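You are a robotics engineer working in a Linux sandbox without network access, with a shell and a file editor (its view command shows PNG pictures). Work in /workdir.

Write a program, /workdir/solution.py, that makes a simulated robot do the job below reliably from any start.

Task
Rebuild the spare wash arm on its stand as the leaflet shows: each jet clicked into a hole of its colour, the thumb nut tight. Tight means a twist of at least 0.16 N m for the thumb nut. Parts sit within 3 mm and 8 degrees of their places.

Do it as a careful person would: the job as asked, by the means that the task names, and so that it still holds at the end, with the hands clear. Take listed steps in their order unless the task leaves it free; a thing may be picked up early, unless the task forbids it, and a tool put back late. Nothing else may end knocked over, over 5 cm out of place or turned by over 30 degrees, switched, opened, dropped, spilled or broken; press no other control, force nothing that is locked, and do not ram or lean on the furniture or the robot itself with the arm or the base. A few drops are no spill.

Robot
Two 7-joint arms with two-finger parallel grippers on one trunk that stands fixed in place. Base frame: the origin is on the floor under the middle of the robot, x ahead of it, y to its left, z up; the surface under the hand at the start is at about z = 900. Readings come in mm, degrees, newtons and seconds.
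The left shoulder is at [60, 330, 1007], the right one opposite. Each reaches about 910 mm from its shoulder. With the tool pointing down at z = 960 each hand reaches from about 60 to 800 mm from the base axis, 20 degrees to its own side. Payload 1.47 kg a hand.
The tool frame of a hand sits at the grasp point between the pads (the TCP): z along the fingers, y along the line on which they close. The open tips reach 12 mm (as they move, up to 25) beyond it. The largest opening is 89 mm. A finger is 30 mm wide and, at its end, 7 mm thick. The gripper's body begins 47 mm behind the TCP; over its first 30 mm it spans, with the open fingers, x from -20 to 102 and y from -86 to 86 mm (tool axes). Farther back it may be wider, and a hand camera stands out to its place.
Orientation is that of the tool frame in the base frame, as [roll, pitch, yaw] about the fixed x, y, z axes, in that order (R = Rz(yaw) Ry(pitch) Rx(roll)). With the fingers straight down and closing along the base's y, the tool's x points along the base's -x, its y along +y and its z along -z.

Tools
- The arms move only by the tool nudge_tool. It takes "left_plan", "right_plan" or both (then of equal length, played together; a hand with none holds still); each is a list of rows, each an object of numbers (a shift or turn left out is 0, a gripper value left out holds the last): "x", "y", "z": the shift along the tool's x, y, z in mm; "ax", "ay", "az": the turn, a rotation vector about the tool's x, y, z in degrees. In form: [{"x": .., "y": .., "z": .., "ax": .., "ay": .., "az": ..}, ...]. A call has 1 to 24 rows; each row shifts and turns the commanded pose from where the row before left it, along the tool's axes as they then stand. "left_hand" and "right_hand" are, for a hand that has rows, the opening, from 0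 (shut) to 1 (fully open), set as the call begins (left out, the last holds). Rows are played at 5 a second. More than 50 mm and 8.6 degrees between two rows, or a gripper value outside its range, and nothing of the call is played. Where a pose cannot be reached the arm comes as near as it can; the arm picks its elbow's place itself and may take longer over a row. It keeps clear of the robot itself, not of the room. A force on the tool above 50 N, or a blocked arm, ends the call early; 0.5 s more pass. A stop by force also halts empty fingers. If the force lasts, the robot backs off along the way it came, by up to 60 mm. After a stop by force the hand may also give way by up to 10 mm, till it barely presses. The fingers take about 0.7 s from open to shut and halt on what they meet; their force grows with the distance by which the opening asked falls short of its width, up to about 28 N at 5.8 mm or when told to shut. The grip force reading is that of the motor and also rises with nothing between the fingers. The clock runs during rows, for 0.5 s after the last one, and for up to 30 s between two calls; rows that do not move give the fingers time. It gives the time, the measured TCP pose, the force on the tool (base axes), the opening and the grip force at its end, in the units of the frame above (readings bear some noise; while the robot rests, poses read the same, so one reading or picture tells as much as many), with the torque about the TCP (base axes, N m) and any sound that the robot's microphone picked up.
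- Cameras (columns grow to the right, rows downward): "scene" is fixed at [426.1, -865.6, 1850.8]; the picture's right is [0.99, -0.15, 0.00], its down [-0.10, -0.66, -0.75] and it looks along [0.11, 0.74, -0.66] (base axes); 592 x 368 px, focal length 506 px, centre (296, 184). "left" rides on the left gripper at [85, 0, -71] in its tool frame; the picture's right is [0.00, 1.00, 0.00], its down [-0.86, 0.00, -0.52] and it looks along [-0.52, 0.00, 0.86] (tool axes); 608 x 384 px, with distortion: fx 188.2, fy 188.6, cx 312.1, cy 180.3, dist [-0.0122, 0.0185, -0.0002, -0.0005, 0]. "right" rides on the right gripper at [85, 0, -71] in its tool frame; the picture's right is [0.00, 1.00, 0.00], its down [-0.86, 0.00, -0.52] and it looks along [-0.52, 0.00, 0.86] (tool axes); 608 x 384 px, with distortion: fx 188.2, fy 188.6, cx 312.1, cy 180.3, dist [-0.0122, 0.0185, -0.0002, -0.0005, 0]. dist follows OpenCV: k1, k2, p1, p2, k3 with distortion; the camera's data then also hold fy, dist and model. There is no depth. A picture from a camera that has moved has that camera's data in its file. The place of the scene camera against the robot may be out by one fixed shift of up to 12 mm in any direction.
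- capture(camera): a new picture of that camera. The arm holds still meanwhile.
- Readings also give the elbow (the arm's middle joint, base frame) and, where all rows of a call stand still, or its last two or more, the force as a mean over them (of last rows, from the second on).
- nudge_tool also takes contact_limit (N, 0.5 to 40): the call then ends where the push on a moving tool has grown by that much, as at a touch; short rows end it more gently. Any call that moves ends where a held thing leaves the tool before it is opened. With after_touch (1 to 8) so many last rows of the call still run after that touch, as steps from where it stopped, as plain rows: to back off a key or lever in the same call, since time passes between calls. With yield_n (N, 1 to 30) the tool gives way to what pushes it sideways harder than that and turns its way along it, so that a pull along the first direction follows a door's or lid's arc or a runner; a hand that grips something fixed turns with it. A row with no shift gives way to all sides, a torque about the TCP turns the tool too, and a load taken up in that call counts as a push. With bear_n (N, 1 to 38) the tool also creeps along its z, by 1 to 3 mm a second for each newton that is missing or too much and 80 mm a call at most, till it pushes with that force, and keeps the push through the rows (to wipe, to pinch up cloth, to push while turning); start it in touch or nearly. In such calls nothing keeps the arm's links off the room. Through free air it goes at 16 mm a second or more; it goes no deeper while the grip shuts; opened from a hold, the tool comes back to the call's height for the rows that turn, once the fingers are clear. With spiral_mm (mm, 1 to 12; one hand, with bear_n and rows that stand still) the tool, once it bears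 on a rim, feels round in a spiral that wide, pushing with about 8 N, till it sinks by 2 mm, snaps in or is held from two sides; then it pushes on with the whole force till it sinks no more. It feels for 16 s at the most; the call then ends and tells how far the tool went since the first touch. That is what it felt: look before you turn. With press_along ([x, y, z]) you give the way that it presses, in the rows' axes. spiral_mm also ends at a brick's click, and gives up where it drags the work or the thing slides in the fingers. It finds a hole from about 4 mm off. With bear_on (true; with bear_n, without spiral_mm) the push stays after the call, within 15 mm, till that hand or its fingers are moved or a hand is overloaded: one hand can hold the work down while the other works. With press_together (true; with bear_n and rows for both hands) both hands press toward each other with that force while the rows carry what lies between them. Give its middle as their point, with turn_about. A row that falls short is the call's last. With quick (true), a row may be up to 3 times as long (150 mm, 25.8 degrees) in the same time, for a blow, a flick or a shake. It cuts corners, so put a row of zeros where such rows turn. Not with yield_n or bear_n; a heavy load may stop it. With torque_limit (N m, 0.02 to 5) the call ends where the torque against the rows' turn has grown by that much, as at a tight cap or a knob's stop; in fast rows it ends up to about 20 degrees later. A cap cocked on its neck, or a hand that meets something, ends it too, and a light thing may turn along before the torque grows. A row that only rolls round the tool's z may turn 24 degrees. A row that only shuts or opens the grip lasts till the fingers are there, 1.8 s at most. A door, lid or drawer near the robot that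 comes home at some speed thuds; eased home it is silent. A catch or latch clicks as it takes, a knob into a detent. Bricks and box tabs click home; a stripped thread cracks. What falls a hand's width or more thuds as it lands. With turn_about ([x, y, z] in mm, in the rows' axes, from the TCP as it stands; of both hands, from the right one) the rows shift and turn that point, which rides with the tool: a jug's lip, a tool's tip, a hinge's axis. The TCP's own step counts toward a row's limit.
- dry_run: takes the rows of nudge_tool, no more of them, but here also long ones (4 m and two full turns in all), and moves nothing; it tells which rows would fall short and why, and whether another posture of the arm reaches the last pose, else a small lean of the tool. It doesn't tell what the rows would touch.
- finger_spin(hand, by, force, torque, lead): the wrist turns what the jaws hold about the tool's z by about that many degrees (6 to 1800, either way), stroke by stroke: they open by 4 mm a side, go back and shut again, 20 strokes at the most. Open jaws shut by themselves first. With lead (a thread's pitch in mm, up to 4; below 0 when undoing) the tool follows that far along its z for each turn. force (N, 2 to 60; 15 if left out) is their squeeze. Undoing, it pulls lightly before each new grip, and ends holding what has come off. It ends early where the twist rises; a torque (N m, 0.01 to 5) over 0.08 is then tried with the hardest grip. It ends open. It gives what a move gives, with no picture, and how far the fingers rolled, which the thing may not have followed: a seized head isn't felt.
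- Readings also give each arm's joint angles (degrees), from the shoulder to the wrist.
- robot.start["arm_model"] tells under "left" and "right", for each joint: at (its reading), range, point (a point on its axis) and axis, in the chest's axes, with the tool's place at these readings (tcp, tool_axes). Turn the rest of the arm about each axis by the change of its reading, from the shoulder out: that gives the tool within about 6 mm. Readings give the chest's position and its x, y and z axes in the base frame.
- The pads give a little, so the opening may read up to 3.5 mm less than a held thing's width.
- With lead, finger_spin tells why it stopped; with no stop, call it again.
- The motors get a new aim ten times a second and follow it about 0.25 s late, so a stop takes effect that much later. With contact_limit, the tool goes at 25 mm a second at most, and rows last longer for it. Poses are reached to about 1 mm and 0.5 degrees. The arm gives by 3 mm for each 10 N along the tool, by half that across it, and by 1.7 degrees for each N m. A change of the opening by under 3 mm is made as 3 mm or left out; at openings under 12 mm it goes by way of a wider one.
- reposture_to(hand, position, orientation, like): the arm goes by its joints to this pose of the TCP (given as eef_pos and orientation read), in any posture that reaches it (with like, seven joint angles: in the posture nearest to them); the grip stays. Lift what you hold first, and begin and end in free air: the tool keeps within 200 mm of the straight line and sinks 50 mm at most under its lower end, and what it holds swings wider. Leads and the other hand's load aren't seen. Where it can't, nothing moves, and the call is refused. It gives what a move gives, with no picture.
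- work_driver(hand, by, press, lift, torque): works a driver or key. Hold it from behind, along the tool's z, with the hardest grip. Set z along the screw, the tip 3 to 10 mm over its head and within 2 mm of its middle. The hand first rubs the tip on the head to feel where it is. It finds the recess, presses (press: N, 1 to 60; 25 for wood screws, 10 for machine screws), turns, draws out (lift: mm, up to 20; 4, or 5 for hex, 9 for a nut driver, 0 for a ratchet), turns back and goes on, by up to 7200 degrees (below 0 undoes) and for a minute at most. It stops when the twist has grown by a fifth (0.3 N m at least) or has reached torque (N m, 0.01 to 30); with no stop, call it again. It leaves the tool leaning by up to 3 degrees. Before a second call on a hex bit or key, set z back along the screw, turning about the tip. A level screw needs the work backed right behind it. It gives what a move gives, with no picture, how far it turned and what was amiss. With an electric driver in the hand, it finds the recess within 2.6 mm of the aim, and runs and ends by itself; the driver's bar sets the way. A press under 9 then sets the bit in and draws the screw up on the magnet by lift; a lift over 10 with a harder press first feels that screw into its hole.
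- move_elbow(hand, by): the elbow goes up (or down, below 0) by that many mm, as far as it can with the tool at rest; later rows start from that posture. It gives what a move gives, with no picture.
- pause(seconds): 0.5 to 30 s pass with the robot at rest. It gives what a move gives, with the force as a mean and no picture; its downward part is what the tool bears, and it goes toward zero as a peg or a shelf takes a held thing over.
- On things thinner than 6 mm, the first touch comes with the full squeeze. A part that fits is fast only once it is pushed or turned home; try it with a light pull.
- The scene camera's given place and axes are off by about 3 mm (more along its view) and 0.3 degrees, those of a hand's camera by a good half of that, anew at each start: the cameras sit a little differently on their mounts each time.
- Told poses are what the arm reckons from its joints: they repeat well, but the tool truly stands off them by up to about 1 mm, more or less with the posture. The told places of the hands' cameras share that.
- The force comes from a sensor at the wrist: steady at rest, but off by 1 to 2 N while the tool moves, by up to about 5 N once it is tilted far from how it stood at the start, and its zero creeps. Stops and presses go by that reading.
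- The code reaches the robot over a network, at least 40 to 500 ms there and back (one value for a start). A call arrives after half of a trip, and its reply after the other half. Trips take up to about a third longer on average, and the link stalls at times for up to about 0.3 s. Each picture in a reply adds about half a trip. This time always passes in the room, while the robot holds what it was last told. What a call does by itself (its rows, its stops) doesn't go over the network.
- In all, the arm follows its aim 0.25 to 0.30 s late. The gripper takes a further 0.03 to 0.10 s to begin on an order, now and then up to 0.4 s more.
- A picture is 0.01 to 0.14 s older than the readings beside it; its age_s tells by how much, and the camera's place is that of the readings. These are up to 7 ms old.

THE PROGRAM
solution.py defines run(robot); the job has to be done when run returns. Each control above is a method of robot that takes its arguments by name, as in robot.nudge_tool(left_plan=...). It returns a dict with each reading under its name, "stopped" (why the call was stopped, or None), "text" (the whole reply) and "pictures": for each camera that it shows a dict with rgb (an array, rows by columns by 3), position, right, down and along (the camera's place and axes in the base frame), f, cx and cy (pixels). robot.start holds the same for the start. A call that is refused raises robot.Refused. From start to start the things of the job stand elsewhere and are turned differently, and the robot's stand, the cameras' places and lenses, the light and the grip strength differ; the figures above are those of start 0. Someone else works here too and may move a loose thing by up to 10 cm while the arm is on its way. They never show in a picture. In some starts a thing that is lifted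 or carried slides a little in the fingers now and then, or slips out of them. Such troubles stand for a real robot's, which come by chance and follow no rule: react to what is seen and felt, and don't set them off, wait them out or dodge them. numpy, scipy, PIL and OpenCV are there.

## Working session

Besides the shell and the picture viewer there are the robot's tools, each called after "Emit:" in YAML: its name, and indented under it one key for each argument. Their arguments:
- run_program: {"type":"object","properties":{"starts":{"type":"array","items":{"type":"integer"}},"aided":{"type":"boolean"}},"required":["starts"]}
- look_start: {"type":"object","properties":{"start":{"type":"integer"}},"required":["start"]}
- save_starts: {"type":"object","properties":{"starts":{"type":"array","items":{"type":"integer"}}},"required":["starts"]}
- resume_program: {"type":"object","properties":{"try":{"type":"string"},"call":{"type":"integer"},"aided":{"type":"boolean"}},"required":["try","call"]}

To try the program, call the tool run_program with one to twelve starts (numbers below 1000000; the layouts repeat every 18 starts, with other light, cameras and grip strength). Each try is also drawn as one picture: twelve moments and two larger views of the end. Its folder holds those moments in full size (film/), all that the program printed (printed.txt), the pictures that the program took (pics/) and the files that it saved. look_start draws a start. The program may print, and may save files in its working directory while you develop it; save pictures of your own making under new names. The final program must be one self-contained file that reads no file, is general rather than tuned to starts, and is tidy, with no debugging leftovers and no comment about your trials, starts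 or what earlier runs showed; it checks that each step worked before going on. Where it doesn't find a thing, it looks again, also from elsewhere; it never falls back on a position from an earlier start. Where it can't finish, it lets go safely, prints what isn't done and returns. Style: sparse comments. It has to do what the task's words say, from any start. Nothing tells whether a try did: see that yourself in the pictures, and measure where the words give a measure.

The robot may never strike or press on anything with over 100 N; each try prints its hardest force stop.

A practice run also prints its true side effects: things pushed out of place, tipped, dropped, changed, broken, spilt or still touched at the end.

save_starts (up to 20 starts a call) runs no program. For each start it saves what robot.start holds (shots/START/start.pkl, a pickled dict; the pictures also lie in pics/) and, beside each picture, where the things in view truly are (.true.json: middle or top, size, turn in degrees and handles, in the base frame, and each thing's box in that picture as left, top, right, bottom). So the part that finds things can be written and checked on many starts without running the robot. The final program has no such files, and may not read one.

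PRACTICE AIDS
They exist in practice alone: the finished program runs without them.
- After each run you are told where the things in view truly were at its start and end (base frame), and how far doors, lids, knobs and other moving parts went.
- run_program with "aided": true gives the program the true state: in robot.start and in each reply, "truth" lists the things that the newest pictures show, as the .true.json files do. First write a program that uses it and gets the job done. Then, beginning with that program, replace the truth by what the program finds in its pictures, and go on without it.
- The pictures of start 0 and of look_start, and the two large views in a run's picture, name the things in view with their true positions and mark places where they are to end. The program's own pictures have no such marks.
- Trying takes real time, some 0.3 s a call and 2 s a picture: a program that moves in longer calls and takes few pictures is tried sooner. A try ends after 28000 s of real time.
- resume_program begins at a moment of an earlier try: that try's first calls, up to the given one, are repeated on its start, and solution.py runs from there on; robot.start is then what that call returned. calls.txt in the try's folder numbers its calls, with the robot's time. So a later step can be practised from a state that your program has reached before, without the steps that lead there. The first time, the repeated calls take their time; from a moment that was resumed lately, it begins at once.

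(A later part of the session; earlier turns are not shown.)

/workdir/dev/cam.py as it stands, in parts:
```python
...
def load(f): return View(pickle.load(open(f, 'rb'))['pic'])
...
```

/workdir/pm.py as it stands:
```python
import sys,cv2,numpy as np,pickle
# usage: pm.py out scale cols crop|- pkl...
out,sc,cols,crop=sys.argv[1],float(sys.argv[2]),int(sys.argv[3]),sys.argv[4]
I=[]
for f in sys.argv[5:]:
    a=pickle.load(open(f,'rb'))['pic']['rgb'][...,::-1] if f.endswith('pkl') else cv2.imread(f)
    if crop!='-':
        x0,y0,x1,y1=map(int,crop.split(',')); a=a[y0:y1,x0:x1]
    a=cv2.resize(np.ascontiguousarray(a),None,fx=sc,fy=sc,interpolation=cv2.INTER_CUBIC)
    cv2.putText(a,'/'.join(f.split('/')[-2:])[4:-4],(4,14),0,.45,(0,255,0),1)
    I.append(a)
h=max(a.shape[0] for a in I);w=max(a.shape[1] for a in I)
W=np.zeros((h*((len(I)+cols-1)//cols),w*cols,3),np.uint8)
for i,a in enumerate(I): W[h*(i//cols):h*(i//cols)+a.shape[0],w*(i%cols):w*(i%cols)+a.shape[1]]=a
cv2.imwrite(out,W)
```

Emit:
run_program:
  starts: [0,3]
  aided: true

```text
start 0: the program ran to its end; ended at 351 s after 197 calls; force stops 0; side effects: none; picture: runs/013_start0/film.png
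truly, at the start (base frame, mm): spindle stand middle [640.0, 106.0, 959.0], turned -87.0 degrees; bearing ring middle [589.0, 250.0, 906.0], turned 27.0 degrees; spare wash arm middle [495.0, 82.0, 913.0], turned -87.0 degrees; hub bush middle [675.0, 350.0, 920.0], turned -90.0 degrees; rinse rose middle [675.0, 428.0, 911.0], turned -90.0 degrees; thumb nut middle [585.0, 430.0, 913.0], turned -90.0 degrees; spray jet middle [607.0, -246.0, 920.0], turned -91.0 degrees; spray jet middle [585.0, -89.0, 909.0], turned -143.0 degrees; spray jet middle [593.0, -124.0, 909.0], turned 97.0 degrees; spray jet middle [652.0, -247.0, 920.0], turned -91.0 degrees; spray jet middle [699.0, -192.0, 920.0], turned -91.0 degrees; spray jet middle [562.0, -245.0, 920.0], turned -91.0 degrees; spray jet middle [697.0, -248.0, 920.0], turned -91.0 degrees; spray jet middle [642.0, -136.0, 909.0], turned -28.0 degrees; jet tray middle [631.0, -218.0, 910.0], turned -91.0 degrees
truly, at the end (base frame, mm): spindle stand middle [640.0, 106.0, 959.0], turned -87.0 degrees; bearing ring middle [641.0, 106.0, 946.0], turned 15.0 degrees; spare wash arm middle [640.0, 106.0, 965.0], turned 111.0 degrees; hub bush middle [641.0, 106.0, 974.0], turned -113.0 degrees; rinse rose middle [640.0, 107.0, 997.0], turned -152.0 degrees; thumb nut middle [640.0, 107.0, 1014.0], turned 80.0 degrees; spray jet middle [607.0, -246.0, 920.0], turned -91.0 degrees; spray jet middle [585.0, -89.0, 909.0], turned -143.0 degrees; spray jet middle [593.0, -124.0, 909.0], turned 97.0 degrees; spray jet middle [652.0, -247.0, 920.0], turned -91.0 degrees; spray jet middle [699.0, -192.0, 920.0], turned -91.0 degrees; spray jet middle [562.0, -245.0, 920.0], turned -91.0 degrees; spray jet middle [697.0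, -248.0, 920.0], turned -91.0 degrees; spray jet middle [642.0, -136.0, 909.0], turned -28.0 degrees; jet tray middle [631.0, -218.0, 910.0], turned -91.0 degrees; hub parts tray middle [630.0, 390.0, 911.0], turned -90.0 degrees
4]
#44 t90 in hand bearing ring [0.1 0.1 0. ]
#44 t90    err bearing ring [0.8 0.7] dz -0.5 tilt 1
#47 t94 lowered bearing ring 103.2 [ 0.5 -0.1 -0.2]
#48 t100    > nudge_tool stopped in row 3 (left hand): it sank and bears again, or is held from two sides; the commanded pose is now the measured []
#48 t100 spiral 46.3 [ 1.6 -0.3 46.3]
#49 t100 lowered bearing ring 49.6 [ 0.4 -0.2 -0.7]
#51 t103 plan wash arm -87.52 0 112.0
#54 t106    err spare wash [-0.5 0.2]
#64 t122 in hand wash arm None
#64 t122    err spare wash [-0.4 0.3] dz 1.6 tilt 1
#66 t127 lowered wash arm 51.8 [-0.5 0.2 -1.9]
#68 t129 plan hub bush 1.92 10 -21.02
#70 t133    err hub bush [0.3 1. ]
#79 t143 in hand hub bush [-0.3 -0.3 0. ]
#79 t143    err hub bush [1. 0.7] dz -0.6 tilt 0
#86 t150 lowered hub bush 88.5 [ 0.1 -0.1 -0.3]
#87 t154    > nudge_tool stopped in row 3 (left hand): it sank and bears again, or is held from two sides; the commanded pose is now the measured []
#87 t154 spiral 75.8 [ 1.1 -0.9 75.8]
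#88 t155 lowered hub bush 75.8 [ 0.4 -0.2 0.7]
#106 t178 bear 31.33 44.18 [[-8.  3.5 31.6]]
#107 t181 bush top -0.14
#108 t182 plan rinse rose 39.07 10 -21.02
#111 t186    err rinse rose [-0.4 0.8]
#118 t195 in hand rinse rose [-0.1 -0.2 0. ]
#118 t195    err rinse rose [-0.4 0.5] dz -1.1 tilt 0
#120 t198 lowered rinse rose 102.9 [ 1.2 -0.4 -0.1]
#121 t216 spiral 89.39 [ 1.5 -1.3 89.4]
#122 t217 lowered rinse rose 89.39 [ 0.8 -0.3 0.8]
#124 t219 plan thumb nut 10.9 0 -21.02
#127 t223    err thumb nut [0.3 0.7]
#140 t236 in hand thumb nut [ 0.1 -0.3 0. ]
#140 t236    err thumb nut [0.4 0.1] dz -1.1 tilt 0
#147 t243 lowered thumb nut 115.7 [ 1.7 -0.1 -0.3]
#148 t245 stroke 161 161 None [ 0. -0. 0.] [-0.8 -0.1 -0.6]
#153 t256 stroke 322 483 None [ 0. -0. 0.] [-0.1 -0.2 0. ]
#157 t266 stroke 322 805 None [-0. -0. 0.] [0. 0.1 0.1]
#161 t279 stroke 322 1127 None [0. 0. 0.] [ 0.8 -0.2 0.1]
#165 t289 stroke 322 1449 None [-0. 0. 0.] [-0.2 0.1 0. ]
#169 t300 stroke 322 1771 None [ 0. -0. -0.] [-0.8 -0.1 0.1]
#173 t310 stroke 322 2093 None [0. 0. 0.] [0.3 0. 0.2]
#179 t326 stroke 208.4 2301.4 stopped in row 22 (left hand): the torque grew by the amount asked; the commanded pose is now the measured one [ 0.  0. -0.1] [-0.4 0.1 0.2]
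#184 t332 twist 0.15
#185 t333 twist 0.16
#186 t334 twist 0.15
#187 t336 twist 0.19
#188 t337 twist 0.23
#189 t338 twist 0.22
#190 t339 twist 0.28
#197 t350 done [[bearing r 940.0 0] [spare was 952.0 0] [hub bush 958.0 0] [rinse ros 990.0 0] [thumb nut 1005.0 0]]

start 3: the program ran to its end; ended at 525 s after 256 calls; force stops 0; side effects: none; picture: runs/013_start3/film.png
truly, at the start (base frame, mm): spindle stand middle [642.0, -30.0, 959.0], turned -93.0 degrees; bearing ring middle [613.0, 234.0, 910.0], turned -2.0 degrees; spare wash arm middle [484.0, -33.0, 913.0], turned -84.0 degrees; hub bush middle [678.0, 256.0, 920.0], turned -79.0 degrees; rinse rose middle [664.0, 333.0, 911.0], turned -79.0 degrees; thumb nut middle [575.0, 318.0, 913.0], turned -79.0 degrees; spray jet middle [608.0, -348.0, 920.0], turned -90.0 degrees; spray jet middle [660.0, -261.0, 916.0], turned -96.0 degrees; spray jet middle [630.0, -204.0, 909.0], turned -74.0 degrees; spray jet middle [653.0, -348.0, 920.0], turned -90.0 degrees; spray jet middle [698.0, -292.0, 920.0], turned -90.0 degrees; spray jet middle [563.0, -348.0, 920.0], turned -90.0 degrees; spray jet middle [698.0, -348.0, 920.0], turned -90.0 degrees; spray jet middle [509.0, -328.0, 909.0], turned -171.0 degrees; jet tray middle [630.0, -320.0, 910.0], turned -90.0 degrees; label drawer middle [351.0, -100.0, 771.0], slid to 0.0 (shut 0.0, open 240.0)
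truly, at the end (base frame, mm): spindle stand middle [642.0, -30.0, 959.0], turned -93.0 degrees; bearing ring middle [643.0, -30.0, 946.0], turned 10.0 degrees; spare wash arm middle [642.0, -30.0, 965.0], turned -60.0 degrees; hub bush middle [642.0, -30.0, 974.0], turned -105.0 degrees; rinse rose middle [642.0, -29.0, 997.0], turned -81.0 degrees; thumb nut middle [642.0, -30.0, 1014.0], turned 173.0 degrees; spray jet middle [608.0, -348.0, 920.0], turned -90.0 degrees; spray jet middle [660.0, -261.0, 916.0], turned -96.0 degrees; spray jet middle [630.0, -204.0, 909.0], turned -74.0 degrees; spray jet middle [653.0, -348.0, 920.0], turned -90.0 degrees; spray jet middle [698.0, -292.0, 920.0], turned -90.0 degrees; spray jet middle [563.0, -348.0, 920.0], turned -90.0 degrees; spray jet middle [698.0, -348.0, 920.0], turned -90.0 degrees; spray jet middle [509.0, -328.0, 909.0], turned -171.0 degrees; jet tray middle [630.0, -320.0, 910.0], turned -90.0 degrees; hub parts tray middle [627.0, 287.0, 911.0], turned -79.0 degrees
truly, parts that move: label drawer slides from 0 (shut) to 240 (open) mm: 0 at the start, 0 to 0 on the way, 0 at the end
sank and bears again, or is held from two sides; the commanded pose is now the measured []
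#49 t118 spiral 41.88 [ 0.8 0.1 41.9]
#50 t119 lowered bearing ring 49.4 [ 2.4 -0.7 -1.6]
#52 t122 plan wash arm -84.27 20 -60.0
#55 t126    err spare wash [ 0.1 -0.2]
#66 t142 in hand wash arm None
#66 t142    err spare wash [-0.2 -0.5] dz -0.2 tilt 0
#72 t152 lowered wash arm 51.9 [-0.2 0.1 -1.7]
#74 t156 plan hub bush -6.77 20 -31.75
#76 t158    err hub bush [ 0.5 -0.4]
#83 t170 in hand hub bush [-0.2 -0.5 0. ]
#83 t170    err hub bush [ 0.1 -0.6] dz -0.2 tilt 1
#90 t180 lowered hub bush 76.0 [-0.8 0.4 0.7]
#109 t211 bear 30.94 49.32 [[-6.6 5.2 31.3]]
#110 t214 bush top 0.15
#111 t215 plan rinse rose -29.68 20 -31.75
#114 t221    err rinse rose [-0.2 -0.6]
#126 t237 in hand rinse rose [-0.3 -0.4 0. ]
#126 t237    err rinse rose [-0.7 0. ] dz -1.71 tilt 0
#130 t244 lowered rinse rose 89.8 [ 1.1 -0.5 1.1]
#132 t247 plan thumb nut -1.24 20 -31.75
#134 t250    err thumb nut [ 0.3 -0.2]
#141 t261 in hand thumb nut [-0.3 -1.1 0. ]
#141 t261    err thumb nut [ 0. -0.2] dz -1.7 tilt 0
#148 t270 lowered thumb nut 113.7 [ 4.3 -2.7 -4. ]
#149 t272 stroke 64 64 None [ 0.  0.1 -0. ] [ 0.3 -0.4 -0.4]
#154 t285 stroke 128 192 None [0.1 0.1 0. ] [-1.8 1.1 0. ]
#159 t298 stroke 128 320 None [0.1 0.1 0. ] [-0.9 1.  0.2]
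#166 t313 stroke 128 448 None [-0. -0. 0.] [-1.6 3.3 -0.1]
#171 t325 stroke 128 576 None [ 0. -0. 0.] [-5.4 4.2 -0.1]
#176 t339 stroke 128 704 None [0. 0. 0.] [ 0.6 -0.1 0. ]
#181 t352 stroke 128 832 None [ 0.1 -0.  0.1] [-2.  0.6 2.4]
#185 t363 stroke 136 968 None [0.1 0. 0. ] [-3.  0.8 0.2]
#190 t377 stroke 128 1096 None [-0.  0.3 0. ] [-1.5 -0.1 -1.5]
#197 t393 stroke 128 1224 None [0. 0.2 0.1] [ 0.4 -2.  0.2]
#203 t406 stroke 128 1352 None [0.1 0.2 0.1] [-3.8 2.  0.3]
#211 t423 stroke 128 1480 None [ 0.1 -0.1 0.1] [-2.7 1.1 0.2]
#215 t434 stroke 128 1608 None [0.1 0. 0. ] [-3.1 0.3 0.1]
#221 t448 stroke 128 1736 None [0.1 0. 0. ] [-2.4 0.2 1.4]
#226 t461 stroke 136 1872 None [0.2 0. 0. ] [-1.3 0.8 0.2]
#232 t476 stroke 128 2000 None [0. 0. 0.] [-0.5 0.3 -1.6]
#237 t489 stroke 128 2128 None [0. 0. 0.] [-2.5 2.9 0.3]
#242 t501 stroke 80.33 2208.33 stopped in row 12 (left hand): the torque grew by the amount asked; the commanded pose is now the measured one [ 0.  0. -0.2] [ 2. -0.8 -0.1]
#247 t509 twist 0.25
#248 t511 twist 0.23
#249 t512 twist 0.44
#256 t524 done [[bearing r 940.0 0] [spare was 952.0 0] [hub bush 958.0 0] [rinse ros 990.0 0] [thumb nut 1005.0 0]]
```

```bash
cd /workdir; ls runs/013_start0 | tr '\n' ' '; python3 pm.py v/a.png 1 2 - runs/013_start0/p064.pkl runs/013_start3/p066.pkl $(ls runs/013_start0/p*.pkl | tail -1) $(ls runs/013_start3/p*.pkl | tail -1); python3 - <<'E'
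import json,glob
for s in range(18):
    T={}
    for f in glob.glob(f'/workdir/shots/{s}/**/*.true.json',recursive=True):
        d=json.load(open(f)); d=d['things'] if isinstance(d,dict) and 'things' in d else d
        for t in d:
            if t['name']=='spray jet': T[tuple(t['centre'])]=t
    print(s,len(T),[(*map(int,k),int(t['yaw']),t['tilt']) for k,t in T.items() if t['tilt']>5])
E
```

```text
calls.txt film film.png p006.pkl p008.pkl p011.pkl p013.pkl p018.pkl p020.pkl p022.pkl p028.pkl p030.pkl p032.pkl p034.pkl p037.pkl p044.pkl p054.pkl p064.pkl p070.pkl p079.pkl p111.pkl p118.pkl p127.pkl p140.pkl p195.pkl p197.pkl pics printed.txt solution.py 0 8 [(585, -89, 909, -143, 90), (593, -124, 909, 97, 90), (642, -136, 909, -28, 90)]
1 8 [(563, -35, 909, -165, 90), (486, -91, 912, 32, 180)]
2 8 [(510, -326, 909, 55, 90), (567, -253, 909, 73, 90), (655, -227, 909, 166, 90)]
3 8 [(660, -261, 916, -96, 93), (630, -204, 909, -74, 90), (509, -328, 909, -171, 90)]
4 8 [(642, -173, 909, 30, 90), (486, -229, 912, -165, 180), (531, -161, 909, -144, 90)]
5 8 [(494, -212, 915, -103, 85), (587, -210, 915, 94, 51), (603, -161, 909, 62, 90)]
6 8 [(567, -170, 909, 103, 90), (673, -140, 909, 163, 90), (638, -150, 909, 162, 90)]
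7 8 [(579, -205, 917, -73, 93), (596, -181, 909, -104, 90), (471, -242, 912, 147, 180)]
8 8 [(614, -166, 909, -92, 90), (485, -129, 909, 128, 90), (559, -179, 909, 113, 90)]
9 8 [(586, -187, 909, -62, 90), (643, -188, 909, -32, 90)]
10 8 [(627, -135, 909, 12, 90), (574, -144, 909, 128, 90), (519, -156, 909, -165, 90)]
11 8 [(467, -247, 914, 173, 134), (492, -127, 909, -163, 90)]
12 8 [(609, -126, 909, -128, 90), (557, -131, 909, 98, 90), (599, -184, 909, 56, 90)]
13 8 [(646, -185, 909, 167, 90), (671, -146, 909, -146, 90), (607, -137, 909, -164, 90)]
14 8 [(617, -151, 909, -59, 90), (468, -219, 909, -32, 90), (522, -183, 909, -166, 90)]
15 8 [(616, -124, 909, -4, 90), (572, -91, 909, 77, 90), (523, -187, 909, -89, 90)]
16 8 [(521, -135, 909, -59, 90), (640, -80, 909, -33, 90), (598, -123, 909, 71, 90)]
17 8 [(530, -149, 909, -170, 90), (570, -175, 909, -86, 90), (489, -190, 909, 47, 90)]
```

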